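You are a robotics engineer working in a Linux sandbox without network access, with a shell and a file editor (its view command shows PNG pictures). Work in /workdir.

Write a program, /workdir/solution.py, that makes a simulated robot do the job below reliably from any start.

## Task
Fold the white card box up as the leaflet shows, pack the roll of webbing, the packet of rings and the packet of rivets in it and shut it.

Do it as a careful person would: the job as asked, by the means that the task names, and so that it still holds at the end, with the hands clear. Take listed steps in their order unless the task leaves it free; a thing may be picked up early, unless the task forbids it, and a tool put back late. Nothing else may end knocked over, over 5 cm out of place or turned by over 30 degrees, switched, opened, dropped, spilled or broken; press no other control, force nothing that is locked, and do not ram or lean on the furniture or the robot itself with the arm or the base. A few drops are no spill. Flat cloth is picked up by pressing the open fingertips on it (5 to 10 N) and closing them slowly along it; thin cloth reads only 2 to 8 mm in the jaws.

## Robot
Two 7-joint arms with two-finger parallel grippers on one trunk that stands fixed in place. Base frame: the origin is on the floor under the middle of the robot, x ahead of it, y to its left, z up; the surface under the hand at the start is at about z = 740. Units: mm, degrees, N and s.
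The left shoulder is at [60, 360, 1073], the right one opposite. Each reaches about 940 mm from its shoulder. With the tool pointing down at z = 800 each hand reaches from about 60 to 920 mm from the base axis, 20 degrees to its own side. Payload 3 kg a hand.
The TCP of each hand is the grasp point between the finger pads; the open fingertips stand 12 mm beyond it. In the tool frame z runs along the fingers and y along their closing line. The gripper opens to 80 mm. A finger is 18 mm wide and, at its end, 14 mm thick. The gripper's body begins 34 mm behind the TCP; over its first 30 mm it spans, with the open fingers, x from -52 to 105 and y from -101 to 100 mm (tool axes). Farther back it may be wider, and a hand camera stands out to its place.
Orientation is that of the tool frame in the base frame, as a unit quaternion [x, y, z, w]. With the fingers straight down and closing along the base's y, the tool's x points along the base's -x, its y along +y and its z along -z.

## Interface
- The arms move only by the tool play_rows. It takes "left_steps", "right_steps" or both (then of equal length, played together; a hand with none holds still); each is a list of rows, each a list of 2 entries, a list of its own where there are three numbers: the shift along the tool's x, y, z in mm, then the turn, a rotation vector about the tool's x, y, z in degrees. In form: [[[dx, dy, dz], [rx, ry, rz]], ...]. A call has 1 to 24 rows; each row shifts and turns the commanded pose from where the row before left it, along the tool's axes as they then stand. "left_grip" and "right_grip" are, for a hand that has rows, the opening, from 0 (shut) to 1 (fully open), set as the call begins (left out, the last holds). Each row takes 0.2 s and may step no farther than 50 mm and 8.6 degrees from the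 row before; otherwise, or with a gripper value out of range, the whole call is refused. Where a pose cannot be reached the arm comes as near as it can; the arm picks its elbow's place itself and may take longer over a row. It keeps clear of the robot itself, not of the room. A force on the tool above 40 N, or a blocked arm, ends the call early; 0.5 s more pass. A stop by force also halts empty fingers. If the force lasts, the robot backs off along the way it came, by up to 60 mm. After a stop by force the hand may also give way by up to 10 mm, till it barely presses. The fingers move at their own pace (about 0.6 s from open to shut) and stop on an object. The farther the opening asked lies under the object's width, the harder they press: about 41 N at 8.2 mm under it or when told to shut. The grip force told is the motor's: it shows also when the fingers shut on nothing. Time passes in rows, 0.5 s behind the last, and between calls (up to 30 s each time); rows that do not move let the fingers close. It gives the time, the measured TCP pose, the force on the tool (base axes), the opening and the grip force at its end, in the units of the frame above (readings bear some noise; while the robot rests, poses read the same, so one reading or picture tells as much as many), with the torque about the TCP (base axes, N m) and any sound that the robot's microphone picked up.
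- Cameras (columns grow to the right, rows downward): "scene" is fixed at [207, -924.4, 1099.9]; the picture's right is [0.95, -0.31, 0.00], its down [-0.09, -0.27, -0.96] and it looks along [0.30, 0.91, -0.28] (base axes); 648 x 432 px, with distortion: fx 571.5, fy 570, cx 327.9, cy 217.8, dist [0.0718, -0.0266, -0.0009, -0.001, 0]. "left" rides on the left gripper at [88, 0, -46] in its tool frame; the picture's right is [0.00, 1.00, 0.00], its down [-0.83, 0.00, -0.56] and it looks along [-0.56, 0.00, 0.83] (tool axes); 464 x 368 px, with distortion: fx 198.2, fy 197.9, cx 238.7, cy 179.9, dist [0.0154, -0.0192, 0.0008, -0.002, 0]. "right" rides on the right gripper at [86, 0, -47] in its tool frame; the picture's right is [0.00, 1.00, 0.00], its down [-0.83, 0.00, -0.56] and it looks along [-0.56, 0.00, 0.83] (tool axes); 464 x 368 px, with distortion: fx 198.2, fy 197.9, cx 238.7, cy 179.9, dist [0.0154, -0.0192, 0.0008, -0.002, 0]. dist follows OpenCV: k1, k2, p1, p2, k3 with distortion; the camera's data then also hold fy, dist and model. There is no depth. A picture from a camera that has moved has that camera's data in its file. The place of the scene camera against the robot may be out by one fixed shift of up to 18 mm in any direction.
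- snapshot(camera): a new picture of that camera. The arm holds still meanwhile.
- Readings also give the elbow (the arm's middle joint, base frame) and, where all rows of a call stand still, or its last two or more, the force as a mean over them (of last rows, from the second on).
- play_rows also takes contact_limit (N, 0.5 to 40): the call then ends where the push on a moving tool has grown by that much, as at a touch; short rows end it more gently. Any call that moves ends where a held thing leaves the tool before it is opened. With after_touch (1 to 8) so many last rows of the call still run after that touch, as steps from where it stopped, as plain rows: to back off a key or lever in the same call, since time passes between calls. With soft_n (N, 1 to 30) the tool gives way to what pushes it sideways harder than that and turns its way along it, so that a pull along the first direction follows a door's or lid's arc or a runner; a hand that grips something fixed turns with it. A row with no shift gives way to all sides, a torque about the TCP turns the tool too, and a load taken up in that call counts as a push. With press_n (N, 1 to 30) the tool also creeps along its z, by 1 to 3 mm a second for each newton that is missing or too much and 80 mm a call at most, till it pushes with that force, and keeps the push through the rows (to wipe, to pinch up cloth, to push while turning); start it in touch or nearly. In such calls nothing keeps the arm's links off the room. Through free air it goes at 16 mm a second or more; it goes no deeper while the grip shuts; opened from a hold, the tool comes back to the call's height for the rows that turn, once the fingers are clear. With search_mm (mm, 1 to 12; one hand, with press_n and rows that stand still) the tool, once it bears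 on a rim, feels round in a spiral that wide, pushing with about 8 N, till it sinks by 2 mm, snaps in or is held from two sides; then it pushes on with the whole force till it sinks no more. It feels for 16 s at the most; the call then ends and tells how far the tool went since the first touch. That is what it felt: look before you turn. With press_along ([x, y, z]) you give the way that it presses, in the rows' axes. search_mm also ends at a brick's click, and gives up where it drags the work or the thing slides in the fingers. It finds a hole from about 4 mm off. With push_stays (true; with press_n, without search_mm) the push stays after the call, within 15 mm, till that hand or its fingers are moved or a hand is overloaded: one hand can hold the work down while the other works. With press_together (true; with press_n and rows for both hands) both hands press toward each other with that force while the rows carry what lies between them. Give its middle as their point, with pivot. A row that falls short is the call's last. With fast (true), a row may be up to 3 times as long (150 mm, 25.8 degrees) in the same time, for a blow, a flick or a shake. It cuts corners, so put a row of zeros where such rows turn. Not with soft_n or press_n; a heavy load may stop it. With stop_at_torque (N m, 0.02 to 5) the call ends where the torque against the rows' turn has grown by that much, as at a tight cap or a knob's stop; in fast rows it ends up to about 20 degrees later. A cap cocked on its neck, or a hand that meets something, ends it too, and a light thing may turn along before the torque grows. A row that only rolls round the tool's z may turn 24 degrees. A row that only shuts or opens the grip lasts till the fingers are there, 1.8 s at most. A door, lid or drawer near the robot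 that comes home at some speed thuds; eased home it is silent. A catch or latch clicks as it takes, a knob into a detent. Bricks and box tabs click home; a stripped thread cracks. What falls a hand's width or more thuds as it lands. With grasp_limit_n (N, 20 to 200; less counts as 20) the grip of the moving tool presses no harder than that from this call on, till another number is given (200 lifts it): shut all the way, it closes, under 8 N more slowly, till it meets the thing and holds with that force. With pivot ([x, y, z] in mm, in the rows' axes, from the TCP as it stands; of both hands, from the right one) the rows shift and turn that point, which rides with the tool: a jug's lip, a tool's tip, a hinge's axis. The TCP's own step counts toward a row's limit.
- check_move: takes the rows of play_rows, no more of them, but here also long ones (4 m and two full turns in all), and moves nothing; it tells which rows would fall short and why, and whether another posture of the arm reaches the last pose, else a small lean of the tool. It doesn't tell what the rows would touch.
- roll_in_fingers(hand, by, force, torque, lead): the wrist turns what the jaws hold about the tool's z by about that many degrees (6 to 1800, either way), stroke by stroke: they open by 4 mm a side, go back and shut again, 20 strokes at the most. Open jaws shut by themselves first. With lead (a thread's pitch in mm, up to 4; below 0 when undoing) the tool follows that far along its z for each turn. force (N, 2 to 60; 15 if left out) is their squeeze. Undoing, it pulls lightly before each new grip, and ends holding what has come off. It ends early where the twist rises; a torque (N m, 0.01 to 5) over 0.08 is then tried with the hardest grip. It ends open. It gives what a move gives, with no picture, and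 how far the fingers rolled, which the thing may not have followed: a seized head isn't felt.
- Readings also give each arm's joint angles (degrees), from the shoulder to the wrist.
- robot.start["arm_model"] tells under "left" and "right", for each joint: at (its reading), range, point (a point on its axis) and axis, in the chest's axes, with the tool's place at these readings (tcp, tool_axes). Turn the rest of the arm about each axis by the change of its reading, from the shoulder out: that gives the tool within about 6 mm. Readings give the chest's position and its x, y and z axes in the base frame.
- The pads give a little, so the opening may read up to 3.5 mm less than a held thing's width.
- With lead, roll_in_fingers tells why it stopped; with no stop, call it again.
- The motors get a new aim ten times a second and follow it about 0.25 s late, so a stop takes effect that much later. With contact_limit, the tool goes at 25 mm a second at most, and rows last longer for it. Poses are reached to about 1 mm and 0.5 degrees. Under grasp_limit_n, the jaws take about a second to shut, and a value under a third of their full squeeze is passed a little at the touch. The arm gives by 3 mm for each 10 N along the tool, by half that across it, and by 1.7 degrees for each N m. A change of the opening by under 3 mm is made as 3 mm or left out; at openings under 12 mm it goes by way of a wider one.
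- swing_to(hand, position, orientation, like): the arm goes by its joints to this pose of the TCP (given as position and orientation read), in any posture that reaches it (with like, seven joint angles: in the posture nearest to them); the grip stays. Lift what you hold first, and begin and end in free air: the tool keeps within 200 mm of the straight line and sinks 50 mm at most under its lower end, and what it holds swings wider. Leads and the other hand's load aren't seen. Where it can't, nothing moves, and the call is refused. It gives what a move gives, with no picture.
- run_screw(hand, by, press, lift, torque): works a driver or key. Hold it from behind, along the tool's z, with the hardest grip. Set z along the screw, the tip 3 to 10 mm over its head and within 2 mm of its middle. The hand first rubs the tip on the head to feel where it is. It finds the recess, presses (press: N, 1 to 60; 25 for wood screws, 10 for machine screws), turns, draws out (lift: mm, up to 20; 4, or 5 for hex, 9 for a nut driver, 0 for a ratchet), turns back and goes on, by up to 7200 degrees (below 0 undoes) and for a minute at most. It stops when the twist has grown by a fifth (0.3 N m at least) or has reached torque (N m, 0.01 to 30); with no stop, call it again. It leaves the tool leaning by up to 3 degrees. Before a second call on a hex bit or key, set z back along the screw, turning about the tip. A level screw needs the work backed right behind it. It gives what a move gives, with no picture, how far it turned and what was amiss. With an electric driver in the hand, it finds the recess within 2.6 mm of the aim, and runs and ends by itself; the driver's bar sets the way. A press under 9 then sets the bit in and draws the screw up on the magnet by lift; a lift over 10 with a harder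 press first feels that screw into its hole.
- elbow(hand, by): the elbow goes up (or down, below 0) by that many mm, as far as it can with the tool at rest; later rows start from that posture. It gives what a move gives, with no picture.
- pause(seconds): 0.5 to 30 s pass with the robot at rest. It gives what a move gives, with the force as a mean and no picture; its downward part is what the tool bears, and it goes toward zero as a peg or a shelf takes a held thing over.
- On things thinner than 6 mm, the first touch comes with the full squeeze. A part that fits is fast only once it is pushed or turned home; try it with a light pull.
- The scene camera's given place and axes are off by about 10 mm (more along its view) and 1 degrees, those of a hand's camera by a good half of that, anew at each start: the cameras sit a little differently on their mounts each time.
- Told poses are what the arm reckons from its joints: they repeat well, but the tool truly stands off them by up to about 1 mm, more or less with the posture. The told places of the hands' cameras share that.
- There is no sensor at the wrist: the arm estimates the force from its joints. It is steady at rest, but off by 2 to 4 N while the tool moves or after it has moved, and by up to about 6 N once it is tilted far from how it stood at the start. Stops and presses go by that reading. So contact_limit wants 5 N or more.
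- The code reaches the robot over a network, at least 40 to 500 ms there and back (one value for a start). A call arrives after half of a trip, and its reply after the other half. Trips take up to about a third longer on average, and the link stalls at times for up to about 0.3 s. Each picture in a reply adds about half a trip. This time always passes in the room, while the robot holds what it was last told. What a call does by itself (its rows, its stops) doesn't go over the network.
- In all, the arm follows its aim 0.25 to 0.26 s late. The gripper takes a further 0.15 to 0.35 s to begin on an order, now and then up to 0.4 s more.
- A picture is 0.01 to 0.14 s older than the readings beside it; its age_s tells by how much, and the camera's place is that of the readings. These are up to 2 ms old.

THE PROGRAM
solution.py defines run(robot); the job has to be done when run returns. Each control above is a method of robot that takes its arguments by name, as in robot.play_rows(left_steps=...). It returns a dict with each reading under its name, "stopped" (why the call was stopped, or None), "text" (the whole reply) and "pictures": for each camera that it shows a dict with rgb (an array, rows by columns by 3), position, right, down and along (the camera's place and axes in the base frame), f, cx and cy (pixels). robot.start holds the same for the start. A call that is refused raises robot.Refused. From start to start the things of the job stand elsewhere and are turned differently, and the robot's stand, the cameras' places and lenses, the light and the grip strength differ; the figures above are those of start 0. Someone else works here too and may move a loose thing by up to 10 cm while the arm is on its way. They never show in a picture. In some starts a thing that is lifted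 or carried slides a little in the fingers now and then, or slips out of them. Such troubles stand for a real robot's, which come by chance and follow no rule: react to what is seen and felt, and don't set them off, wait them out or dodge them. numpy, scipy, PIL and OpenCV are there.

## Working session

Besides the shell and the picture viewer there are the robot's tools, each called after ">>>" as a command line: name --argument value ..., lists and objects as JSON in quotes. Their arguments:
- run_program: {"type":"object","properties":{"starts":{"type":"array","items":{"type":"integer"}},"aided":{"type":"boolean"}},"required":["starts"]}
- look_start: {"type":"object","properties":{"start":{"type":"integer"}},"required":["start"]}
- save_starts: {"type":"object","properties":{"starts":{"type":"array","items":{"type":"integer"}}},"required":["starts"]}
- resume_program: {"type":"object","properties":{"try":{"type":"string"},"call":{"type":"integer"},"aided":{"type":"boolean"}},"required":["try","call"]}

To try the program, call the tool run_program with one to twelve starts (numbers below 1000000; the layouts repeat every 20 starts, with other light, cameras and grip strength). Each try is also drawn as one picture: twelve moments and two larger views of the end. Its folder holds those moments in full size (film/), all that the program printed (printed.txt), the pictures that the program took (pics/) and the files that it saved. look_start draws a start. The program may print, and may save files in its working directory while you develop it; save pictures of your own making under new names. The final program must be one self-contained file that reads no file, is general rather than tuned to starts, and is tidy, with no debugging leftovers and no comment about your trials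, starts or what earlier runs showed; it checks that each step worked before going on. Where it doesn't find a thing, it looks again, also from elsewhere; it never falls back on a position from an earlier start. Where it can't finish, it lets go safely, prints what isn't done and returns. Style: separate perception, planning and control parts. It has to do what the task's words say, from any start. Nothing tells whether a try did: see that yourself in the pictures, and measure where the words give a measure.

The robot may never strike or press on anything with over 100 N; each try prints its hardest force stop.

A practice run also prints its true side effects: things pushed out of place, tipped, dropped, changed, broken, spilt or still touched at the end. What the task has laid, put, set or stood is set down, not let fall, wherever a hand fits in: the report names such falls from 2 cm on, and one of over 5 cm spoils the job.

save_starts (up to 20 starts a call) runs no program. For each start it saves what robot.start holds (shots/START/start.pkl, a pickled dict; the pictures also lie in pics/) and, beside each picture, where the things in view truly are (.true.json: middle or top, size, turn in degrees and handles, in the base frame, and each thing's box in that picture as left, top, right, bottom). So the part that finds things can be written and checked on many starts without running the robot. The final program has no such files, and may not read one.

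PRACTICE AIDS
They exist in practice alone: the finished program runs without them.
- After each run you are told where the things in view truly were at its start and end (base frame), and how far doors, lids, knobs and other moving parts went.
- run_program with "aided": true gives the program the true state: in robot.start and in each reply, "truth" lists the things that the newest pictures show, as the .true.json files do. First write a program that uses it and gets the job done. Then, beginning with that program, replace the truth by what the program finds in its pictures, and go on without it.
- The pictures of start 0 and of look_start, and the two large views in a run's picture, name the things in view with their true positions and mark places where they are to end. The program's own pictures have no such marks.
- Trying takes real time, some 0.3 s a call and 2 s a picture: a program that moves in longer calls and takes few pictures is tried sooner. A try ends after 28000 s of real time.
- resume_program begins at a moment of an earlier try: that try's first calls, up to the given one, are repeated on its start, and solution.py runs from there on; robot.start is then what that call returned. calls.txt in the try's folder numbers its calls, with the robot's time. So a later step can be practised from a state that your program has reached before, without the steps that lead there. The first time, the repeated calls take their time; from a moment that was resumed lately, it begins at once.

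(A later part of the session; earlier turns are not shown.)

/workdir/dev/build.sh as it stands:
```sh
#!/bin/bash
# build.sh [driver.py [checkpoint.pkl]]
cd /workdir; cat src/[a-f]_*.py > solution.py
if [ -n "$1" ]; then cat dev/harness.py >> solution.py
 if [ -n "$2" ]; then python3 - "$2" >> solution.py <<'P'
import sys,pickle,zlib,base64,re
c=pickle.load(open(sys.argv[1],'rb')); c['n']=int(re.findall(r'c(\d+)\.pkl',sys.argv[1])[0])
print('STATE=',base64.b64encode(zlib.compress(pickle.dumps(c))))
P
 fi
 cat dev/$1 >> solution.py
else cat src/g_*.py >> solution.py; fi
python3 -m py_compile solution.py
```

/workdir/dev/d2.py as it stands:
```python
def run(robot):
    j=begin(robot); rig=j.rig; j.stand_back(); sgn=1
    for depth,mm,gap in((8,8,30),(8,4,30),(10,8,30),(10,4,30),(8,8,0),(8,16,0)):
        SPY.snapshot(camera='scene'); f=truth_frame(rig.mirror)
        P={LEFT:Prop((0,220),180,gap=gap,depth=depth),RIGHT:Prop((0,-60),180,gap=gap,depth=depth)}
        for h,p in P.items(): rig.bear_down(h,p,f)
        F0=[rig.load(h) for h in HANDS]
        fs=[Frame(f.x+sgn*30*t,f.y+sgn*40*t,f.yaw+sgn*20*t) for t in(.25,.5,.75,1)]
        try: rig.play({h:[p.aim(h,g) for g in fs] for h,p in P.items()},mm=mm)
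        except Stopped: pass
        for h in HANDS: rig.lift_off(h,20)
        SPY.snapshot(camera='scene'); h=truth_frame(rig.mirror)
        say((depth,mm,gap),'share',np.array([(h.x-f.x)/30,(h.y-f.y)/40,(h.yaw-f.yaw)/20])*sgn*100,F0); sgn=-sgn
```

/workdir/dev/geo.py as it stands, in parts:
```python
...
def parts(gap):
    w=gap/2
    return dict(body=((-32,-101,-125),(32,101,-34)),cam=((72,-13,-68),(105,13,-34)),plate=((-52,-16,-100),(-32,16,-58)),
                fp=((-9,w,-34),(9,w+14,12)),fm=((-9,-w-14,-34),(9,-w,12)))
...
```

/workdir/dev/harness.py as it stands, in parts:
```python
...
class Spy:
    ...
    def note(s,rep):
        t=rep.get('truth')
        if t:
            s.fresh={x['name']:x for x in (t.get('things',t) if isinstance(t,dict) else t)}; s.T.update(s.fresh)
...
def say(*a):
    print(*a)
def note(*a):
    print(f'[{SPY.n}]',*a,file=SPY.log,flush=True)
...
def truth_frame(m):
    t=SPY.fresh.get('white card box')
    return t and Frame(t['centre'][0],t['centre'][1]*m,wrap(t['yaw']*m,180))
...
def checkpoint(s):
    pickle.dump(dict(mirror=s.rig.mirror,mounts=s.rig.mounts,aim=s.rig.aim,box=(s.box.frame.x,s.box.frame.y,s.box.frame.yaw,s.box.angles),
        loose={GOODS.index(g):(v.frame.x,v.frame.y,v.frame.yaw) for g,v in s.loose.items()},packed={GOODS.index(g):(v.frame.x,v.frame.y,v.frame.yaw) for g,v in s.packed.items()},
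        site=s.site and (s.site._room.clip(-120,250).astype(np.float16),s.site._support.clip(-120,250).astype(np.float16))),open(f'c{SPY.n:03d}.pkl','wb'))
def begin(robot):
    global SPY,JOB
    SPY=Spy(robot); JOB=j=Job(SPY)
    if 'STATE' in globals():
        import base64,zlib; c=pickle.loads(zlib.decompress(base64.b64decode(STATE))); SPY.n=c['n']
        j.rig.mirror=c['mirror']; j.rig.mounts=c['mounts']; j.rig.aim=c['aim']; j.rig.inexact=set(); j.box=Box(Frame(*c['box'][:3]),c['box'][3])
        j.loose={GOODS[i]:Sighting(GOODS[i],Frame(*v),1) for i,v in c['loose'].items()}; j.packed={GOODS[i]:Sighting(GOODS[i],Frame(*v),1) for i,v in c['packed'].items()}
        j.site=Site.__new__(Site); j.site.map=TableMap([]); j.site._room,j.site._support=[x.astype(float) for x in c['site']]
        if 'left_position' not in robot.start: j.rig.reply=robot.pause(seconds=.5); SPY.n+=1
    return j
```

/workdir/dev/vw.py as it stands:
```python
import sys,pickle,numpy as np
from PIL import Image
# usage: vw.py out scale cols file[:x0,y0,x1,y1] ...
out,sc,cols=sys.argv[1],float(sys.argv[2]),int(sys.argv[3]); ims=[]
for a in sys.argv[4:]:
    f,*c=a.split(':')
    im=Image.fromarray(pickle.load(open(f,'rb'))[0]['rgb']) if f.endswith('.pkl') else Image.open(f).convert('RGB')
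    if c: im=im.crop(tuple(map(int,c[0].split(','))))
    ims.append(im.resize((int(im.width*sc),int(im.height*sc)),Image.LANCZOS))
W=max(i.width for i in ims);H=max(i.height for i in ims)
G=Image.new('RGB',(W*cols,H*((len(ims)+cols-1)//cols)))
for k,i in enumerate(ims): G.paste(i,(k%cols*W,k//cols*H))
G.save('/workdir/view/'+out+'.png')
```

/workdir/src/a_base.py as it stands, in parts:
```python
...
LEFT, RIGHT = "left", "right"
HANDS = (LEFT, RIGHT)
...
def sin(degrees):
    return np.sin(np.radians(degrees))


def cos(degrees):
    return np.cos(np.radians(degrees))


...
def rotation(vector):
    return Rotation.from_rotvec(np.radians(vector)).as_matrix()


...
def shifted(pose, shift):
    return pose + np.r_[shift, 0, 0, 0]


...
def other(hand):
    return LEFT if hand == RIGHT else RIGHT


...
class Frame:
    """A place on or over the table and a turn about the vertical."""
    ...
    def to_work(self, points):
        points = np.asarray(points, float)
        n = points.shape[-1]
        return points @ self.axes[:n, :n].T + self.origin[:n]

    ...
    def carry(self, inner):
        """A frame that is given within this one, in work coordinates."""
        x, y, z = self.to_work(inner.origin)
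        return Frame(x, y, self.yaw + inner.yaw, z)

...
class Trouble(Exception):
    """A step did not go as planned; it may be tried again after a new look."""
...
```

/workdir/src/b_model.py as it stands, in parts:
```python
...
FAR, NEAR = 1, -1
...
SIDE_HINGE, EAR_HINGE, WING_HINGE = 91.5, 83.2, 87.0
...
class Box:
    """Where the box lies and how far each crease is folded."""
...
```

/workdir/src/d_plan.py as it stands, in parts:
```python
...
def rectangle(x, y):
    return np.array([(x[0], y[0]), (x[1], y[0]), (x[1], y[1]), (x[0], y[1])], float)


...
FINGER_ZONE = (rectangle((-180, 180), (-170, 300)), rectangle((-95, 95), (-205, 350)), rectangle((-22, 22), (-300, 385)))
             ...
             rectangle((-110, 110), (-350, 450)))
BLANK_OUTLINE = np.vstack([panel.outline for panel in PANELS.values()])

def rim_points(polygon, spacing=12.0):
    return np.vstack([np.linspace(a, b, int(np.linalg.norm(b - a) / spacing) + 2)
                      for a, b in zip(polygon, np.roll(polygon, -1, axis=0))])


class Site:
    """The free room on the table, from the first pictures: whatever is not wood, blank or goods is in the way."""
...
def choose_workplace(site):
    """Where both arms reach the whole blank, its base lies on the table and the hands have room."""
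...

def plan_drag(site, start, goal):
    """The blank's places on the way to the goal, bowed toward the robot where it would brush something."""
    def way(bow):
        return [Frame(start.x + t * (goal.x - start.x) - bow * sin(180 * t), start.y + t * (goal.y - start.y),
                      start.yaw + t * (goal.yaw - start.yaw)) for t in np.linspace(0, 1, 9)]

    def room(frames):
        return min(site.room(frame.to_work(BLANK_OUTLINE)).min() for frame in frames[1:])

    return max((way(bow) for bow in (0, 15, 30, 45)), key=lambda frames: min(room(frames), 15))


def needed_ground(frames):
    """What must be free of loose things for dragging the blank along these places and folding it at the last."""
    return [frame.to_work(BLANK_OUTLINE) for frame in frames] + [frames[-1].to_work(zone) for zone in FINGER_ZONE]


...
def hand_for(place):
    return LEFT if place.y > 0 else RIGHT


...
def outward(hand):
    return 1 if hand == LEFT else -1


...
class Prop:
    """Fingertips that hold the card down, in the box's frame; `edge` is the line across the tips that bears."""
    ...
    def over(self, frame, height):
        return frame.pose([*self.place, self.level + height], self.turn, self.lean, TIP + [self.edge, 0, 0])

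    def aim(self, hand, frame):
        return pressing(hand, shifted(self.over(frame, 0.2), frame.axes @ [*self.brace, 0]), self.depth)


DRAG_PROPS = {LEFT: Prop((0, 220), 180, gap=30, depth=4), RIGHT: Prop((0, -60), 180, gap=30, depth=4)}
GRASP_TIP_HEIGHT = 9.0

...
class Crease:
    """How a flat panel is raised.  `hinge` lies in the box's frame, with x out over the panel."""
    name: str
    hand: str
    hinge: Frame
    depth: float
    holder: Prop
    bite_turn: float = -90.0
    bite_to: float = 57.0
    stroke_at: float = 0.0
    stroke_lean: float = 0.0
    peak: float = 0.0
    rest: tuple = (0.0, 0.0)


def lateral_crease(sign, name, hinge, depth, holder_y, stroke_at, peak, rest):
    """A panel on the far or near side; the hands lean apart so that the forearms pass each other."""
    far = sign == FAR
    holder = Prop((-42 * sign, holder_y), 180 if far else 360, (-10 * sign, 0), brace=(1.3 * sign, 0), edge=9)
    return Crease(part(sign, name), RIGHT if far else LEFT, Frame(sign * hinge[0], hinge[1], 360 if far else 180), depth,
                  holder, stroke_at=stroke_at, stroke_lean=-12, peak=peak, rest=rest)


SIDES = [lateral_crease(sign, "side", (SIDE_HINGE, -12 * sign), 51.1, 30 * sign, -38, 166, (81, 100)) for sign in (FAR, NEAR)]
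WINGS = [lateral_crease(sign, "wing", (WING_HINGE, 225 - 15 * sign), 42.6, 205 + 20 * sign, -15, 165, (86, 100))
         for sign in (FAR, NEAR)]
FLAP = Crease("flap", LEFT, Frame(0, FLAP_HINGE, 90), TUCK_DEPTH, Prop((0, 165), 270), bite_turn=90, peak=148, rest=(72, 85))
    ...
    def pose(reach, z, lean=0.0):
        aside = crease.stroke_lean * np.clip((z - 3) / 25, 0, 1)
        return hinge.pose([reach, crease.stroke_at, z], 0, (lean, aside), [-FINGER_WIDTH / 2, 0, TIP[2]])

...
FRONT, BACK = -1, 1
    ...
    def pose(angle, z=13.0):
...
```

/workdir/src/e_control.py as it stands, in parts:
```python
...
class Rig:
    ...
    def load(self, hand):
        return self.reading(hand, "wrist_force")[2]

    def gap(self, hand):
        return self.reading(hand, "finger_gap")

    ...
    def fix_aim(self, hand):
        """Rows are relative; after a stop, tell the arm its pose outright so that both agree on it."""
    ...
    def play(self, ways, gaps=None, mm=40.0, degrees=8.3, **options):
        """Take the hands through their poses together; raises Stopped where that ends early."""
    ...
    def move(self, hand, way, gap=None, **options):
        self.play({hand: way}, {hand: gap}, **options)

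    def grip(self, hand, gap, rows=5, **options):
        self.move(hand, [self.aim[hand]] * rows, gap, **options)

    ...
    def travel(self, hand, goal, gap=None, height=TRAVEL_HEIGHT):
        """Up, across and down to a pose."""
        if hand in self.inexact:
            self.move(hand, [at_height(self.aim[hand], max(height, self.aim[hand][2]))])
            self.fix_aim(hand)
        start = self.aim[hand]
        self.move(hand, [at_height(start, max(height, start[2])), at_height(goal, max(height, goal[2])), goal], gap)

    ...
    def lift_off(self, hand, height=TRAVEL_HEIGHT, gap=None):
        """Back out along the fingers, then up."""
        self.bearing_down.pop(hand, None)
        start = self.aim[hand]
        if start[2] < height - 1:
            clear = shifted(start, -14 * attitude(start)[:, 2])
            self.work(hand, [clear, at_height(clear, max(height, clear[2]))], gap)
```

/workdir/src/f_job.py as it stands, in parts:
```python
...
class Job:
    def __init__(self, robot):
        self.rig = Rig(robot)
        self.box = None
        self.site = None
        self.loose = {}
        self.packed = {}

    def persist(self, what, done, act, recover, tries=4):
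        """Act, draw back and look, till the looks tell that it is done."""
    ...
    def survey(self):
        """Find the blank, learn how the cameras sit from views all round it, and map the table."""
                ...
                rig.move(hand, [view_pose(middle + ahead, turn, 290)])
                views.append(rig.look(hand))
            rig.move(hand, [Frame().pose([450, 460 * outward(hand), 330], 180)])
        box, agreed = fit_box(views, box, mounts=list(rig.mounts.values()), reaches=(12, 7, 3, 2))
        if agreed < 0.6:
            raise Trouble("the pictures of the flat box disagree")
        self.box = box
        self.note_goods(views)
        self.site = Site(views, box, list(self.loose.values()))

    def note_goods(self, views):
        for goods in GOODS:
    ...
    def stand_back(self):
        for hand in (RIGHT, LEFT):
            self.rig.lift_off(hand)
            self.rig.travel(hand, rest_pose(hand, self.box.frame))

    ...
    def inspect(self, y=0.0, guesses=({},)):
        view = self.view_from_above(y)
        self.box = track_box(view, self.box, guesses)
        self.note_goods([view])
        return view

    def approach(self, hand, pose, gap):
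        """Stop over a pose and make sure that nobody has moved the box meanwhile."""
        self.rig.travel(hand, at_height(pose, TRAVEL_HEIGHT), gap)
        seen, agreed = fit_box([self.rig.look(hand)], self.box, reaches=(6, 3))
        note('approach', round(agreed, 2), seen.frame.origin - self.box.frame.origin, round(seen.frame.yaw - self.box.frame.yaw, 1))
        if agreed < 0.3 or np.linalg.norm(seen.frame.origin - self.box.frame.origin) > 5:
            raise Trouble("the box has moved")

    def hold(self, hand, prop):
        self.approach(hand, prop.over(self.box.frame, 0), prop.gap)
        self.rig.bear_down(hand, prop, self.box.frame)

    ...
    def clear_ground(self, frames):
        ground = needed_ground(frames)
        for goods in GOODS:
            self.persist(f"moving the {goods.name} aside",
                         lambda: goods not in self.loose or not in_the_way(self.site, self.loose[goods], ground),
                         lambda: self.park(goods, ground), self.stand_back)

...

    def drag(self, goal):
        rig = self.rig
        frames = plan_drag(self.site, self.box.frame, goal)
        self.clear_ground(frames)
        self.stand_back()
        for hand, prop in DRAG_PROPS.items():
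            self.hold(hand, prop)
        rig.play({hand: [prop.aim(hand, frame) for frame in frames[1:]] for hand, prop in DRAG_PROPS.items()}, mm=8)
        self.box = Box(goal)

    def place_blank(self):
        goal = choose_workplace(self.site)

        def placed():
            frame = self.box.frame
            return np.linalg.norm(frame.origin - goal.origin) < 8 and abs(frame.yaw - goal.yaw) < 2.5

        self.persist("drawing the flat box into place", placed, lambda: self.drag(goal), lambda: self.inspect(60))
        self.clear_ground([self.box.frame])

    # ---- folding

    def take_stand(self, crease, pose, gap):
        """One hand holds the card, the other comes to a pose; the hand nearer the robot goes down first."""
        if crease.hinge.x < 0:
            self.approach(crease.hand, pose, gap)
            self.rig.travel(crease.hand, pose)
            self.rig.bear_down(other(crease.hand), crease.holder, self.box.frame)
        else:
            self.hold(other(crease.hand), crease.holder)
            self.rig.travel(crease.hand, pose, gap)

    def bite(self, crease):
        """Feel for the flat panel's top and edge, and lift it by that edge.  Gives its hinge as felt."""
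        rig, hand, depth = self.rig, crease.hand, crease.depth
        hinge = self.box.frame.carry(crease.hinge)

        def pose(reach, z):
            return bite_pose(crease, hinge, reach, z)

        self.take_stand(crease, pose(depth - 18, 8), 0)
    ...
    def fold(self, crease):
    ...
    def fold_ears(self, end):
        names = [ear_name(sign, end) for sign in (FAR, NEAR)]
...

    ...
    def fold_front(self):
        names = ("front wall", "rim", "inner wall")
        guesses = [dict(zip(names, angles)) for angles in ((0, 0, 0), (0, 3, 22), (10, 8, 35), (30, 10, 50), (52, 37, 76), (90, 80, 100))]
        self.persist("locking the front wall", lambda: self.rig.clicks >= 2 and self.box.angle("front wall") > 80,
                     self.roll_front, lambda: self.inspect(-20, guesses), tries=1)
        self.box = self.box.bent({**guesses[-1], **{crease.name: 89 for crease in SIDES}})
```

>>> resume_program --try "053_start4" --call 109 --aided true

```text
start 4: the program ran to its end; ended at 366 s after 76 calls; force stops 6, the hardest at 40 N; side effects: none; picture: runs/055_start4/film.png
truly, at the start (base frame, mm): white card box middle [475.0, 110.0, 741.0], turned 157.0 degrees; roll of webbing middle [356.0, -367.0, 750.0], turned 50.0 degrees; white card box inside top [474.0, 108.0, 743.0], turned 157.0 degrees; packet of rings middle [470.0, -269.0, 750.0], turned 89.0 degrees; packet of rivets middle [663.0, 385.0, 750.0], turned 170.0 degrees; white card box front wall middle [518.0, 213.0, 741.0], turned to -0.0 degrees (shut 90.0, open 0.0); white card box wall top middle [530.0, 240.0, 741.0], turned to -0.0 degrees (shut 90.0, open 0.0); white card box right front ear middle [411.0, 259.0, 741.0], turned to -0.0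 degrees (shut 90.0, open 0.0); white card box inner wall middle [541.0, 266.0, 741.0], turned to -0.0 degrees (shut 90.0, open 0.0); white card box right side middle [367.0, 155.0, 741.0], turned to 0.0 degrees (shut 90.0, open 0.0); white card box left front ear middle [626.0, 168.0, 741.0], turned to -0.0 degrees (shut 90.0, open 0.0); white card box left side middle [583.0, 64.0, 741.0], turned to 0.0 degrees (shut 90.0, open 0.0); white card box back wall middle [431.0, 6.0, 741.0], turned to -0.0 degrees (shut 90.0, open 0.0); white card box right back ear middle [324.0, 52.0, 741.0], turned to 0.0 degrees (shut 90.0, open 0.0); white card box left lid wing middle [487.0, -137.0, 741.0], turned to 0.0 degrees (shut 90.0, open 0.0); white card box left back ear middle [539.0, -39.0, 741.0], turned to 0.0 degrees (shut 90.0, open 0.0)
truly, at the end (base frame, mm): white card box middle [447.0, 115.0, 741.0], turned -173.0 degrees; roll of webbing middle [356.0, -367.0, 750.0], turned 50.0 degrees; white card box inside top [447.0, 113.0, 743.0], turned -173.0 degrees; packet of rings middle [475.0, -352.0, 750.0], turned 89.0 degrees; packet of rivets middle [663.0, 385.0, 750.0], turned 170.0 degrees; white card box lid middle [474.0, -102.0, 741.0], turned to 0.0 degrees (shut 90.0, open 0.0); white card box front wall middle [433.0, 227.0, 742.0], turned to 0.1 degrees (shut 90.0, open 0.0); white card box wall top middle [429.0, 255.0, 742.0], turned to 0.0 degrees (shut 90.0, open 0.0); white card box lid flap middle [487.0, -204.0, 742.0], turned to 0.5 degrees (shut 90.0, open 0.0); white card box left lid wing middle [580.0, -92.0, 742.0], turned to 0.3 degrees (shut 90.0, open 0.0); white card box right lid wing middle [368.0, -119.0, 742.0], turned to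 0.5 degrees (shut 90.0, open 0.0); white card box back wall middle [461.0, 4.0, 741.0], turned to -0.0 degrees (shut 90.0, open 0.0); white card box inner wall middle [425.0, 283.0, 742.0], turned to -0.0 degrees (shut 90.0, open 0.0); white card box left front ear middle [549.0, 241.0, 742.0], turned to 0.1 degrees (shut 90.0, open 0.0); white card box right front ear middle [316.0, 212.0, 742.0], turned to 0.1 degrees (shut 90.0, open 0.0); white card box left side middle [563.0, 130.0, 742.0], turned to 0.1 degrees (shut 90.0, open 0.0)
truly, parts that move: white card box front wall turns from 90 (shut) to 0 (open) degrees: -0 at the start, -0 to 0.1 on the way, 0.1 at the end; white card box wall top turns from 90 (shut) to 0 (open) degrees: -0 at the start, -0 to -0 on the way, 0 at the end; white card box right front ear turns from 90 (shut) to 0 (open) degrees: -0 at the start, -0 to 0.1 on the way, 0.1 at the end; white card box inner wall turns from 90 (shut) to 0 (open) degrees: -0 at the start, -0 to -0 on the way, -0 at the end; white card box right side turns from 90 (shut) to 0 (open) degrees: 0 at the start, 0 to 0.1 on the way, 0.1 at the end; white card box left front ear turns from 90 (shut) to 0 (open) degrees: -0 at the start, -0 to 0.1 on the way, 0.1 at the end; white card box left side turns from 90 (shut) to 0 (open) degrees: 0 at the start, 0 to 0.1 on the way, 0.1 at the end; white card box back wall turns from 90 (shut) to 0 (open) degrees: -0 at the start, -0.1 to -0 on the way, -0 at the end
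[117] STOP [] stopped in row 3 (left hand): the force on the tool passed its limit at 40 N (the readings are from after the stop); the commanded pose is n
(8, 8, 30) share [0.  2.5 5. ] [20.2, 18.6]
[130] STOP [] stopped in row 9 (right hand): the force on the tool passed its limit at 40 N (the readings are from after the stop); the commanded pose is 
(8, 4, 30) share [13.3 22.5 25. ] [19.2, 20.1]
[143] STOP [] stopped in row 3 (left hand): the force on the tool passed its limit at 40 N (the readings are from after the stop); the commanded pose is n
(10, 8, 30) share [0. 5. 5.] [24.1, 22.8]
[156] STOP [] stopped in row 4 (left hand): the force on the tool passed its limit at 40 N (the readings are from after the stop); the commanded pose is n
(10, 4, 30) share [3.3 5.  5. ] [25.6, 24.1]
[169] STOP [] stopped in row 3 (left hand): the force on the tool passed its limit at 40 N (the readings are from after the stop); the commanded pose is n
(8, 8, 0) share [0.  7.5 5. ] [18.4, 21.3]
[182] STOP [] stopped in row 3 (right hand): the force on the tool passed its limit at 40 N (the readings are from after the stop); the commanded pose is 
(8, 16, 0) share [ 6.7 10.   5. ] [21.0, 20.5]
```

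```bash
cd /workdir; sed -i 's/for depth,mm,gap in(.*/for depth,mm,gap in((4,2,30),(4,1,30),(5.5,2,30),(5.5,1,30),(7,1,30),(5.5,.5,30)):/' dev/d2.py; bash dev/build.sh d2.py runs/053_start4/c109.pkl
```

```text
(no output)
```

>>> resume_program --try "053_start4" --call 109 --aided true

```text
start 4: the program ran to its end; ended at 404 s after 79 calls; force stops 5, the hardest at 40 N; side effects: none; picture: runs/056_start4/film.png
truly, at the start (base frame, mm): white card box middle [475.0, 110.0, 741.0], turned 157.0 degrees; roll of webbing middle [356.0, -367.0, 750.0], turned 50.0 degrees; white card box inside top [474.0, 108.0, 743.0], turned 157.0 degrees; packet of rings middle [470.0, -269.0, 750.0], turned 89.0 degrees; packet of rivets middle [663.0, 385.0, 750.0], turned 170.0 degrees; white card box front wall middle [518.0, 213.0, 741.0], turned to -0.0 degrees (shut 90.0, open 0.0); white card box wall top middle [530.0, 240.0, 741.0], turned to -0.0 degrees (shut 90.0, open 0.0); white card box right front ear middle [411.0, 259.0, 741.0], turned to -0.0 degrees (shut 90.0, open 0.0); white card box inner wall middle [541.0, 266.0, 741.0], turned to -0.0 degrees (shut 90.0, open 0.0); white card box right side middle [367.0, 155.0, 741.0], turned to 0.0 degrees (shut 90.0, open 0.0); white card box left front ear middle [626.0, 168.0, 741.0], turned to -0.0 degrees (shut 90.0, open 0.0); white card box left side middle [583.0, 64.0, 741.0], turned to 0.0 degrees (shut 90.0, open 0.0); white card box back wall middle [431.0, 6.0, 741.0], turned to -0.0 degrees (shut 90.0, open 0.0); white card box right back ear middle [324.0, 52.0, 741.0], turned to 0.0 degrees (shut 90.0, open 0.0); white card box left lid wing middle [487.0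, -137.0, 741.0], turned to 0.0 degrees (shut 90.0, open 0.0); white card box left back ear middle [539.0, -39.0, 741.0], turned to 0.0 degrees (shut 90.0, open 0.0)
truly, at the end (base frame, mm): white card box middle [434.0, 160.0, 741.0], turned -154.0 degrees; roll of webbing middle [356.0, -367.0, 750.0], turned 50.0 degrees; white card box inside top [434.0, 159.0, 743.0], turned -154.0 degrees; packet of rings middle [475.0, -352.0, 750.0], turned 89.0 degrees; packet of rivets middle [663.0, 385.0, 750.0], turned 170.0 degrees; white card box lid middle [529.0, -37.0, 741.0], turned to 0.0 degrees (shut 90.0, open 0.0); white card box front wall middle [385.0, 261.0, 742.0], turned to 0.0 degrees (shut 90.0, open 0.0); white card box wall top middle [372.0, 287.0, 742.0], turned to 0.0 degrees (shut 90.0, open 0.0); white card box lid flap middle [573.0, -130.0, 742.0], turned to 0.3 degrees (shut 90.0, open 0.0); white card box left lid wing middle [626.0, 6.0, 742.0], turned to 0.4 degrees (shut 90.0, open 0.0); white card box inner wall middle [360.0, 313.0, 742.0], turned to -0.0 degrees (shut 90.0, open 0.0); white card box back wall middle [482.0, 59.0, 741.0], turned to -0.0 degrees (shut 90.0, open 0.0); white card box right lid wing middle [434.0, -87.0, 742.0], turned to 0.8 degrees (shut 90.0, open 0.0); white card box right front ear middle [279.0, 211.0, 742.0], turned to 0.0 degrees (shut 90.0, open 0.0); white card box right side middle [328.0, 109.0, 742.0], turned to 0.2 degrees (shut 90.0, open 0.0); white card box left front ear middle [490.0, 312.0, 742.0], turned to 0.0 degrees (shut 90.0, open 0.0)
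truly, parts that move: white card box front wall turns from 90 (shut) to 0 (open) degrees: -0 at the start, -0 to -0 on the way, 0 at the end; white card box wall top turns from 90 (shut) to 0 (open) degrees: -0 at the start, -0 to -0 on the way, 0 at the end; white card box right front ear turns from 90 (shut) to 0 (open) degrees: -0 at the start, -0 to -0 on the way, 0 at the end; white card box inner wall turns from 90 (shut) to 0 (open) degrees: -0 at the start, -0 to -0 on the way, -0 at the end; white card box right side turns from 90 (shut) to 0 (open) degrees: 0 at the start, 0 to 0.2 on the way, 0.2 at the end; white card box left front ear turns from 90 (shut) to 0 (open) degrees: -0 at the start, -0 to -0 on the way, 0 at the end; white card box left side turns from 90 (shut) to 0 (open) degrees: 0 at the start, 0 to 0.1 on the way, 0 at the end; white card box back wall turns from 90 (shut) to 0 (open) degrees: -0 at the start, -0 to -0 on the way, -0 at the end
[117] STOP [] stopped in row 5 (left hand): the force on the tool passed its limit at 40 N (the readings are from after the stop); the commanded pose is n
(4, 2, 30) share [3.3 5.  5. ] [7.4, 7.9]
(4, 1, 30) share [43.3 85.  75. ] [8.7, 10.6]
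[142] STOP [] stopped in row 8 (left hand): the force on the tool passed its limit at 40 N (the readings are from after the stop); the commanded pose is n
(5.5, 2, 30) share [ 6.7 10.  15. ] [9.4, 14.6]
[157] STOP [] stopped in row 3 (right hand): the force on the tool passed its limit at 40 N (the readings are from after the stop); the commanded pose is 
(5.5, 1, 30) share [33.3 57.5 50. ] [11.1, 14.4]
[170] STOP [] stopped in row 24 (left hand): the force on the tool passed its limit at 40 N (the readings are from after the stop); the commanded pose is 
(7, 1, 30) share [23.3 25.  20. ] [15.4, 21.2]
[185] STOP [] stopped in row 15 (right hand): the force on the tool passed its limit at 40 N (the readings are from after the stop); the commanded pose is
(5.5, 0.5, 30) share [23.3 32.5 30. ] [13.9, 13.9]
```

```bash
cd /workdir; cat > dev/d2.py <<'P'
def run(robot):
    j=begin(robot); rig=j.rig; j.stand_back()
    def test(tag,depth,mm,d,lean=0,ys=(220,-60),gap=30,**kw):
        SPY.snapshot(camera='scene'); f=truth_frame(rig.mirror)
        P={h:Prop((0,y),180,(-lean,0),gap=gap,depth=depth,edge=9 if lean else 0) for h,y in zip(HANDS,ys)}
        for h,p in P.items():
            rig.travel(h,p.over(f,6),gap,height=20); rig.move(h,[p.over(f,.5),p.aim(h,f)],mm=2)
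        F0=[rig.load(h) for h in HANDS]
        fs=[Frame(f.x+d[0]*t,f.y+d[1]*t,f.yaw+d[2]*t) for t in(.25,.5,.75,1)]
        try: rig.play({h:[p.aim(h,g) for g in fs] for h,p in P.items()},mm=mm,**kw)
        except Stopped: pass
        for h in HANDS: rig.lift_off(h,20)
        for h in HANDS: rig.fix_aim(h)
        SPY.snapshot(camera='scene'); h=truth_frame(rig.mirror)
        say(tag,depth,mm,d,'got',np.array([h.x-f.x,h.y-f.y,h.yaw-f.yaw]),F0)
    test('trans',5.5,8,(30,40,0)); test('trans',5.5,8,(-30,-40,0))
    test('lean',5,8,(0,0,20),10); test('lean',5,8,(0,0,-20),10)
    test('fast',5,24,(0,0,20)); test('fast',5,24,(0,0,-20))
    test('ends',5,8,(0,0,15),ys=(320,-170),gap=0); test('ends',5,8,(0,0,-15),ys=(320,-170),gap=0)
    test('light',3,4,(0,0,20)); test('light',3,4,(0,0,-20))
P
bash dev/build.sh d2.py runs/053_start4/c109.pkl
```

```text
(no output)
```

>>> resume_program --try "053_start4" --call 109 --aided true

```text
start 4: the program ran to its end; ended at 409 s after 108 calls; force stops 8, the hardest at 40 N; side effects: none; picture: runs/057_start4/film.png
truly, at the start (base frame, mm): white card box middle [475.0, 110.0, 741.0], turned 157.0 degrees; roll of webbing middle [356.0, -367.0, 750.0], turned 50.0 degrees; white card box inside top [474.0, 108.0, 743.0], turned 157.0 degrees; packet of rings middle [470.0, -269.0, 750.0], turned 89.0 degrees; packet of rivets middle [663.0, 385.0, 750.0], turned 170.0 degrees; white card box front wall middle [518.0, 213.0, 741.0], turned to -0.0 degrees (shut 90.0, open 0.0); white card box wall top middle [530.0, 240.0, 741.0], turned to -0.0 degrees (shut 90.0, open 0.0); white card box right front ear middle [411.0, 259.0, 741.0], turned to -0.0 degrees (shut 90.0, open 0.0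); white card box inner wall middle [541.0, 266.0, 741.0], turned to -0.0 degrees (shut 90.0, open 0.0); white card box right side middle [367.0, 155.0, 741.0], turned to 0.0 degrees (shut 90.0, open 0.0); white card box left front ear middle [626.0, 168.0, 741.0], turned to -0.0 degrees (shut 90.0, open 0.0); white card box left side middle [583.0, 64.0, 741.0], turned to 0.0 degrees (shut 90.0, open 0.0); white card box back wall middle [431.0, 6.0, 741.0], turned to -0.0 degrees (shut 90.0, open 0.0); white card box right back ear middle [324.0, 52.0, 741.0], turned to 0.0 degrees (shut 90.0, open 0.0); white card box left lid wing middle [487.0, -137.0, 741.0], turned to 0.0 degrees (shut 90.0, open 0.0); white card box left back ear middle [539.0, -39.0, 741.0], turned to 0.0 degrees (shut 90.0, open 0.0)
truly, at the end (base frame, mm): white card box middle [465.0, 107.0, 742.0], turned -151.0 degrees; roll of webbing middle [356.0, -367.0, 750.0], turned 50.0 degrees; white card box inside top [466.0, 105.0, 743.0], turned -151.0 degrees; packet of rings middle [475.0, -352.0, 750.0], turned 89.0 degrees; packet of rivets middle [663.0, 385.0, 750.0], turned 170.0 degrees; white card box lid middle [571.0, -86.0, 741.0], turned to 0.0 degrees (shut 90.0, open 0.0); white card box front wall middle [411.0, 205.0, 742.0], turned to 0.0 degrees (shut 90.0, open 0.0); white card box left lid wing middle [666.0, -37.0, 742.0], turned to 0.3 degrees (shut 90.0, open 0.0); white card box wall top middle [397.0, 230.0, 742.0], turned to -0.1 degrees (shut 90.0, open 0.0); white card box back wall middle [519.0, 8.0, 742.0], turned to -0.0 degrees (shut 90.0, open 0.0); white card box inner wall middle [384.0, 255.0, 742.0], turned to 0.1 degrees (shut 90.0, open 0.0);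 white card box lid flap middle [620.0, -175.0, 742.0], turned to 0.2 degrees (shut 90.0, open 0.0); white card box right front ear middle [309.0, 149.0, 742.0], turned to 0.0 degrees (shut 90.0, open 0.0); white card box right side middle [363.0, 50.0, 742.0], turned to 0.1 degrees (shut 90.0, open 0.0); white card box right lid wing middle [479.0, -140.0, 742.0], turned to 0.4 degrees (shut 90.0, open 0.0); white card box left back ear middle [622.0, 65.0, 742.0], turned to 0.1 degrees (shut 90.0, open 0.0)
truly, parts that move: white card box front wall turns from 90 (shut) to 0 (open) degrees: -0 at the start, -0 to -0 on the way, 0 at the end; white card box wall top turns from 90 (shut) to 0 (open) degrees: -0 at the start, -0.1 to -0 on the way, -0.1 at the end; white card box right front ear turns from 90 (shut) to 0 (open) degrees: -0 at the start, -0 to -0 on the way, 0 at the end; white card box inner wall turns from 90 (shut) to 0 (open) degrees: -0 at the start, -0 to 0.1 on the way, 0.1 at the end; white card box right side turns from 90 (shut) to 0 (open) degrees: 0 at the start, 0 to 0.1 on the way, 0.1 at the end; white card box left front ear turns from 90 (shut) to 0 (open) degrees: -0 at the start, -0 to -0 on the way, 0 at the end; white card box left side turns from 90 (shut) to 0 (open) degrees: 0 at the start, 0 to 0.1 on the way, 0.1 at the end; white card box back wall turns from 90 (shut) to 0 (open) degrees: -0 at the start, -0 to -0 on the way, -0 at the end
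[117] STOP ['test'] stopped in row 3 (left hand): the force on the tool passed its limit at 40 N (the readings are from after the stop); the commanded pose is n
trans 5.5 8 (30, 40, 0) got [3. 4. 0.] [11.1, 13.2]
[128] STOP ['test'] stopped in row 4 (left hand): the force on the tool passed its limit at 40 N (the readings are from after the stop); the commanded pose is n
trans 5.5 8 (-30, -40, 0) got [-3. -5.  0.] [15.6, 12.7]
[139] STOP ['test'] stopped in row 3 (left hand): the force on the tool passed its limit at 40 N (the readings are from after the stop); the commanded pose is n
lean 5 8 (0, 0, 20) got [-1.  1.  1.] [12.5, 13.0]
[150] STOP ['test'] stopped in row 9 (right hand): the force on the tool passed its limit at 40 N (the readings are from after the stop); the commanded pose is 
lean 5 8 (0, 0, -20) got [ 6. -1. -7.] [13.0, 13.0]
[161] STOP ['test'] stopped in row 3 (left hand): the force on the tool passed its limit at 40 N (the readings are from after the stop); the commanded pose is n
fast 5 24 (0, 0, 20) got [-1.  0.  2.] [11.4, 13.8]
[172] STOP ['test'] stopped in row 2 (right hand): the force on the tool passed its limit at 40 N (the readings are from after the stop); the commanded pose is 
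fast 5 24 (0, 0, -20) got [ 0.  0. -1.] [11.8, 14.1]
[183] STOP ['test'] stopped in row 3 (left hand): the force on the tool passed its limit at 40 N (the readings are from after the stop); the commanded pose is n
ends 5 8 (0, 0, 15) got [-1.  1.  1.] [12.2, 13.4]
ends 5 8 (0, 0, -15) got [  2.   1. -13.] [13.6, 13.7]
[203] STOP ['test'] stopped in row 5 (left hand): the force on the tool passed its limit at 40 N (the readings are from after the stop); the commanded pose is n
light 3 4 (0, 0, 20) got [-1.  0.  2.] [5.3, 9.6]
light 3 4 (0, 0, -20) got [  7.  -2. -11.] [6.5, 8.5]
```

```bash
cd /workdir; python3 - <<'P'
import json,glob,numpy as np
for s in range(20):
    T={}
    for f in glob.glob(f'shots/{s}/pics/*.true.json'):
        t=json.load(open(f)); t=t.get('things',t) if isinstance(t,dict) else t
        for x in t: T[x['name']]=x
    b=T['white card box']; yaw=b['yaw']; m=-1 if abs(yaw)>90 else 1
    y=(180-yaw+180)%360-180 if m<0 else yaw
    c=np.array(b['centre'][:2])*[1,m]; R=np.array([[np.cos(np.radians(y)),-np.sin(np.radians(y))],[np.sin(np.radians(y)),np.cos(np.radians(y))]])
    o=[]
    for n,x in T.items():
        if n.startswith('white'): continue
        p=(np.array(x.get('centre',x.get('top'))[:2])*[1,m]-c)@R
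        if np.abs(p).max()<470: o.append(f"{n.split()[-1][:5]}({p[0]:.0f},{p[1]:.0f})")
    print(s,c,round(y),*o)
print({n:x.get('size') for n,x in T.items() if not n.startswith('white')})
P
python3 dev/vw.py a 1 2 shots/19/pics/000_scene.png shots/5/pics/000_scene.png
```

```text
0 [493. -49.] 0 webbi(-92,-342) rings(190,-285) rivet(53,453)
1 [ 481. -182.] 4 webbi(32,-255) rings(-198,-248) leafl(280,204)
2 [ 535. -139.] 12 webbi(143,-271) rings(-53,-345) rivet(179,350)
3 [465. -39.] 13 webbi(-109,-424) rings(43,-268) rivet(189,413)
4 [ 475. -110.] 23 rings(143,351) rivet(66,-327)
5 [440. -10.] 12 webbi(-134,-253) rings(-37,-324) rivet(225,403) leafl(329,94) arm(324,-448)
6 [396. -14.] -25 webbi(98,-315) rings(237,-244) rivet(-212,252) leafl(258,256)
7 [582.  99.] 29 webbi(193,413) rings(347,118) rivet(-278,-284)
8 [527.   5.] -19 webbi(267,-253) rings(220,-382) rivet(-75,426)
9 [ 450. -105.] 10 webbi(-131,-284) rings(102,-253) rivet(-6,412) leafl(313,19)
10 [459.  -1.] -14 webbi(-36,-259) rings(201,-272) rivet(-154,353)
11 [478. -83.] 19 webbi(-142,-307) rings(-2,-330) rivet(264,421) leafl(320,42)
12 [486. -74.] 26 webbi(52,-313) rings(-154,-384) rivet(215,265)
13 [ 481. -237.] 11 webbi(-127,-234) rings(65,-314) leafl(333,42)
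14 [443. -92.] -13 webbi(-13,-265) rings(243,-144)
15 [533.   4.] 20 webbi(-30,435) rings(245,289) rivet(-198,-160)
16 [429. -54.] -14 webbi(-79,-262) rings(82,-290) rivet(-32,437) leafl(273,234)
17 [567.  88.] 20 webbi(-104,-436) rings(-147,-276) rivet(234,215) leafl(296,-60)
18 [ 443. -159.] 2 webbi(-99,-338) rings(228,-211) rivet(-20,396) leafl(345,157)
19 [678. -32.] 24 webbi(-159,-198) rings(-178,-363) rivet(132,405)
{'roll of webbing': [52.0, 52.0, 20.0], 'packet of rings': [80.0, 46.0, 20.0], 'packet of rivets': [62.0, 40.0, 20.0]}
```

View /workdir/view/a.png

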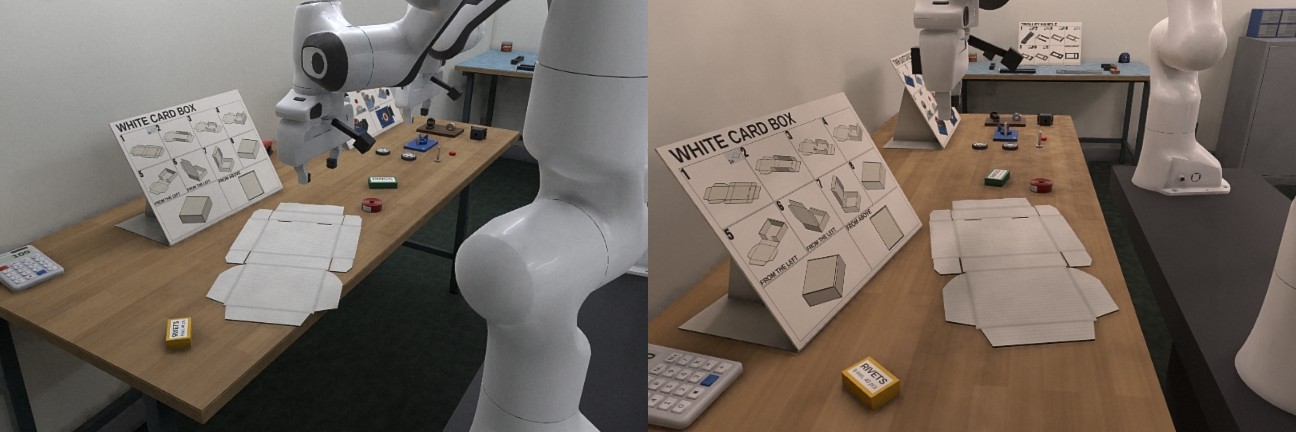

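```bash
cd /workdir
python3 - <<'P'
def sub(f,a,b):
    s=open(f).read(); assert s.count(a)==1,(f,a,s.count(a)); open(f,'w').write(s.replace(a,b))
D='/workdir/src/d_plan.py'
sub(D,'''DRAG_PROPS = {LEFT: Prop((0, 220), 180, gap=30, depth=4), RIGHT: Prop((0, -60), 180, gap=30, depth=4)}
''','''DRAG_PROP = Prop((0, 0), 180, depth=6.5)


def wall_grip(hand, frame):
    """The fingers astride the near side wall."""
    return frame.pose([-SIDE_HINGE - 1, 0, 28], 180 - 90 * outward(hand))


''')
sub(D,'''    rest: tuple = (0.0, 0.0)

''','''    rest: tuple = (0.0, 0.0)

    def swapped(self):
        """The mirror image of this fold, in which the hands change parts."""
        (x, y), hinge = self.holder.place, self.hinge
        return replace(self, hand=other(self.hand), hinge=Frame(hinge.x, -hinge.y, 360 - hinge.yaw),
                       holder=replace(self.holder, place=(x, -y), turn=360 - self.holder.turn),
                       bite_turn=-self.bite_turn, stroke_at=-self.stroke_at, stroke_lean=-self.stroke_lean)

''')
sub(D,'''SIDES = [lateral_crease(sign, "side", (SIDE_HINGE, -12 * sign), 51.1, 30 * sign, -38, 166, (81, 100)) for sign in (FAR, NEAR)]
''','''FAR_SIDE, NEAR_SIDE = (lateral_crease(sign, "side", (SIDE_HINGE, -12 * sign), 51.1, 30 * sign, -38, 166, (81, 100))
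                       for sign in (FAR, NEAR))
''')
sub(D,'''def plan_drag(''','''def choose_first_place(site, start):
    """The nearest place at which both hands can fold the blank's near side without turning it."""
    def cost(frame):
        room = min(site.room(frame.to_work(rim_points(NEAR_SIDE_ZONE))).min(), site.room(frame.to_work(BLANK_OUTLINE)).min() + 10)
        support = site.support(frame.to_work([(-135, -15), (-135, 15)])).min()
        shortfall = max(0, 15 - room) + max(0, -support) + max(0, abs(frame.y) - 115) + max(0, abs(frame.x - 530) - 170)
        return 5 * shortfall + np.linalg.norm(frame.origin - start.origin)

    return min((replace(start, x=start.x + dx, y=start.y + dy) for dx in range(-100, 101, 10) for dy in range(-250, 251, 10)),
               key=cost)


def plan_drag(''')
sub(D,'''BLANK_OUTLINE = np''','''NEAR_SIDE_ZONE = rectangle((-260, 150), (-140, 140))
BLANK_OUTLINE = np''')
sub(D,'''def needed_ground(frames):
    """What must be free of loose things for dragging the blank along these places and folding it at the last."""
    return [frame.to_work(BLANK_OUTLINE) for frame in frames] + [frames[-1].to_work(zone) for zone in FINGER_ZONE]
''','''def needed_ground(frames, workplace):
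    """What must be free of loose things for drawing the blank along these places and for folding it."""
    return ([frame.to_work(BLANK_OUTLINE) for frame in frames] + [frames[-1].to_work(FINGER_ZONE[0][[0, 3]] * [1, 0.3])]
            + [workplace.to_work(zone) for zone in FINGER_ZONE])
''')
sub(D,'[frames[-1].to_work(FINGER_ZONE[0][[0, 3]] * [1, 0.3])]','[frames[-1].to_work(rectangle((-180, 0), (-70, 70)))]')
F='/workdir/src/f_job.py'
s=open(F).read()
i=s.index('    def drag(self, goal):'); j=s.index('    # ---- folding')
s=s[:i]+'''    def drag(self, goal):
        """Draw the flat blank along under the fingertips; it lags behind them by about a fifth."""
        rig, start = self.rig, self.box.frame
        self.clear_ground(plan_drag(self.site, start, goal))
        hand = hand_for(start)
        self.hold(hand, DRAG_PROP)
        self.box = Box(goal)
        rig.move(hand, [shifted(DRAG_PROP.aim(hand, goal), 0.2 * (goal.origin - start.origin))], mm=4)

    def draw_in_blank(self):
        goal = choose_first_place(self.site, self.box.frame)
        note('first place', goal)
        self.persist("drawing the flat box within reach", lambda: np.linalg.norm(self.box.frame.origin - goal.origin) < 15,
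                     lambda: self.drag(goal), lambda: self.inspect(60))
        self.clear_ground([self.box.frame])

    def slide(self):
        """Take the box by its near side wall and slide it to the workplace."""
        rig = self.rig
        frames = plan_drag(self.site, self.box.frame, self.workplace)
        self.clear_ground(frames)
        hand = hand_for(Frame(y=frames[0].y + frames[-1].y))
        grips = [wall_grip(hand, frame) for frame in frames]
        self.approach(hand, grips[0], 44)
        rig.travel(hand, grips[0])
        try:
            rig.grip(hand, 0, rows=6, grasp_limit_n=20)
            if rig.gap(hand) < 1:
                raise Trouble("the fingers missed the side wall")
            self.box = replace(self.box, frame=self.workplace)
            rig.move(hand, [shifted(grip, [0, 0, 1.5]) for grip in grips] + grips[-1:], mm=8, degrees=2)
        finally:
            rig.grip(hand, 44, grasp_limit_n=200)

    def settle(self):
        def placed():
            frame = self.box.frame
            return np.linalg.norm(frame.origin - self.workplace.origin) < 15 and abs(frame.yaw - self.workplace.yaw) < 4

        self.persist("sliding the box into place", placed, self.slide, self.inspect)
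        self.clear_ground([self.box.frame])

'''+s[j:]
s=s.replace('ground = needed_ground(frames)','ground = needed_ground(frames, self.workplace)')
s=s.replace('''        self.site = None
''','''        self.site = None
        self.workplace = None
''')
s=s.replace('''        self.site = Site(views, box, list(self.loose.values()))
''','''        self.site = Site(views, box, list(self.loose.values()))
        self.workplace = choose_workplace(self.site)
''')
s=s.replace('''        for hand in (RIGHT, LEFT):
            self.rig.lift_off(hand)''','''        for hand in sorted(HANDS, key=lambda hand: -self.rig.aim[hand][0]):
            self.rig.lift_off(hand)''')
s=s.replace("**{crease.name: 89 for crease in SIDES}","FAR_SIDE.name: 89, NEAR_SIDE.name: 89")
open(F,'w').write(s)
sub('/workdir/dev/harness.py',"[x.astype(float) for x in c['site']]\n","[x.astype(float) for x in c['site']]; j.workplace=choose_workplace(j.site)\n")
P
cat > dev/d1.py <<'P'
def run(robot):
    j=begin(robot)
    try:
        j.survey(); checkpoint(j); f=j.box.frame
        note('found',np.array([f.x,f.y,f.yaw]),j.workplace)
        j.draw_in_blank()
        j.fold(NEAR_SIDE.swapped() if j.box.frame.yaw>0 else NEAR_SIDE)
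        j.settle(); j.fold(FAR_SIDE)
        for e in (FRONT,BACK): j.fold_ears(e)
        j.fold_front()
        for c in [FLAP]+WINGS: j.fold(c)
    except (GiveUp,Trouble) as e: say('END',type(e).__name__,e)
P
bash dev/build.sh d1.py
```

```text
(no output)
```

>>> run_program --starts '[4]' --aided true

```text
start 4: the program ran to its end; ended at 425 s after 172 calls; force stops 0; side effects: none; picture: runs/058_start4/film.png
truly, at the start (base frame, mm): white card box middle [475.0, 110.0, 741.0], turned 157.0 degrees; roll of webbing middle [356.0, -367.0, 750.0], turned 50.0 degrees; white card box inside top [474.0, 108.0, 743.0], turned 157.0 degrees; packet of rings middle [470.0, -269.0, 750.0], turned 89.0 degrees; packet of rivets middle [663.0, 385.0, 750.0], turned 170.0 degrees; white card box front wall middle [518.0, 213.0, 741.0], turned to -0.0 degrees (shut 90.0, open 0.0); white card box wall top middle [530.0, 240.0, 741.0], turned to -0.0 degrees (shut 90.0, open 0.0); white card box right front ear middle [411.0, 259.0, 741.0], turned to -0.0 degrees (shut 90.0, open 0.0); white card box inner wall middle [541.0, 266.0, 741.0], turned to -0.0 degrees (shut 90.0, open 0.0); white card box right side middle [367.0, 155.0, 741.0], turned to 0.0 degrees (shut 90.0, open 0.0); white card box left front ear middle [626.0, 168.0, 741.0], turned to -0.0 degrees (shut 90.0, open 0.0); white card box left side middle [583.0, 64.0, 741.0], turned to 0.0 degrees (shut 90.0, open 0.0); white card box back wall middle [431.0, 6.0, 741.0], turned to -0.0 degrees (shut 90.0, open 0.0); white card box right back ear middle [324.0, 52.0, 741.0], turned to 0.0 degrees (shut 90.0, open 0.0); white card box left lid wing middle [487.0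, -137.0, 741.0], turned to 0.0 degrees (shut 90.0, open 0.0); white card box left back ear middle [539.0, -39.0, 741.0], turned to 0.0 degrees (shut 90.0, open 0.0)
truly, at the end (base frame, mm): white card box middle [427.0, 105.0, 742.0], turned -169.0 degrees; roll of webbing middle [356.0, -367.0, 750.0], turned 50.0 degrees; white card box inside top [427.0, 103.0, 743.0], turned -169.0 degrees; packet of rings middle [476.0, -352.0, 750.0], turned 88.0 degrees; packet of rivets middle [663.0, 385.0, 750.0], turned 170.0 degrees; white card box left side middle [522.0, 123.0, 767.0], turned to 78.7 degrees (shut 90.0, open 0.0); white card box left back ear middle [511.0, 34.0, 772.0], turned to 85.2 degrees (shut 90.0, open 0.0); white card box left front ear middle [478.0, 204.0, 772.0], turned to 81.4 degrees (shut 90.0, open 0.0); white card box lid flap middle [487.0, -211.0, 741.0], turned to 0.0 degrees (shut 90.0, open 0.0); white card box right lid wing middle [364.0, -134.0, 742.0], turned to 0.0 degrees (shut 90.0, open 0.0); white card box right front ear middle [345.0, 177.0, 771.0], turned to 83.6 degrees (shut 90.0, open 0.0); white card box right side middle [333.0, 87.0, 767.0], turned to 80.5 degrees (shut 90.0, open 0.0); white card box back wall middle [448.0, -5.0, 741.0], turned to 0.0 degrees (shut 90.0, open 0.0); white card box front wall middle [406.0, 215.0, 742.0], turned to 0.0 degrees (shut 90.0, open 0.0); white card box lid middle [468.0, -111.0, 741.0], turned to -0.0 degrees (shut 90.0, open 0.0); white card box wall top middle [401.0, 244.0, 742.0], turned to -0.3 degrees (shut 90.0, open 0.0)
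truly, parts that move: white card box front wall turns from 90 (shut) to 0 (open) degrees: -0 at the start, -0 to 0.1 on the way, 0 at the end; white card box wall top turns from 90 (shut) to 0 (open) degrees: -0 at the start, -0.3 to -0 on the way, -0.3 at the end; white card box right front ear turns from 90 (shut) to 0 (open) degrees: -0 at the start, -46.3 to 157.9 on the way, 83.6 at the end; white card box inner wall turns from 90 (shut) to 0 (open) degrees: -0 at the start, -0 to 0.4 on the way, 0.3 at the end; white card box right side turns from 90 (shut) to 0 (open) degrees: 0 at the start, 0 to 153.3 on the way, 80.5 at the end; white card box left front ear turns from 90 (shut) to 0 (open) degrees: -0 at the start, -47 to 117 on the way, 81.4 at the end; white card box left side turns from 90 (shut) to 0 (open) degrees: 0 at the start, 0 to 153.1 on the way, 78.7 at the end; white card box back wall turns from 90 (shut) to 0 (open) degrees: -0 at the start, -0.1 to 0.1 on the way, 0 at the end
[102] STOP ['fold_ears', 'sweep_ears', 'work'] left hand out of reach, approached as far as the arm can: row 19 (row 19: the arm would meet the other arm; short by 6.0 mm and 0.0 degrees)
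[126] STOP ['fold_ears', 'sweep_ears', 'travel'] right hand out of reach, approached as far as the arm can: row 6 (row 6: the arm would meet the other arm; short by 16.0 mm and 7.0 degrees)
turning the ears in: right hand out of reach, approached as far as the arm can: row 6 (row 6: the arm would meet the other arm; short by 16.0 mm and 7.0 degrees)
[139] STOP ['fold_ears', 'sweep_ears'] right hand out of reach, approached as far as the arm can: row 1 (row 1: the arm would meet the other arm; short by 20.0 mm and 0.0 degrees)
turning the ears in: right hand out of reach, approached as far as the arm can: row 1 (row 1: the arm would meet the other arm; short by 20.0 mm and 0.0 degrees)
[152] STOP ['fold_ears', 'sweep_ears'] right hand out of reach, approached as far as the arm can: row 1 (row 1: the arm would meet the other arm; short by 23.0 mm and 0.0 degrees)
turning the ears in: right hand out of reach, approached as far as the arm can: row 1 (row 1: the arm would meet the other arm; short by 23.0 mm and 0.0 degrees)
[165] STOP ['fold_ears', 'sweep_ears'] right hand out of reach, approached as far as the arm can: row 1 (row 1: the arm would meet the other arm; short by 23.0 mm and 0.0 degrees)
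turning the ears in: right hand out of reach, approached as far as the arm can: row 1 (row 1: the arm would meet the other arm; short by 23.0 mm and 0.0 degrees)
END GiveUp turning the ears in
```

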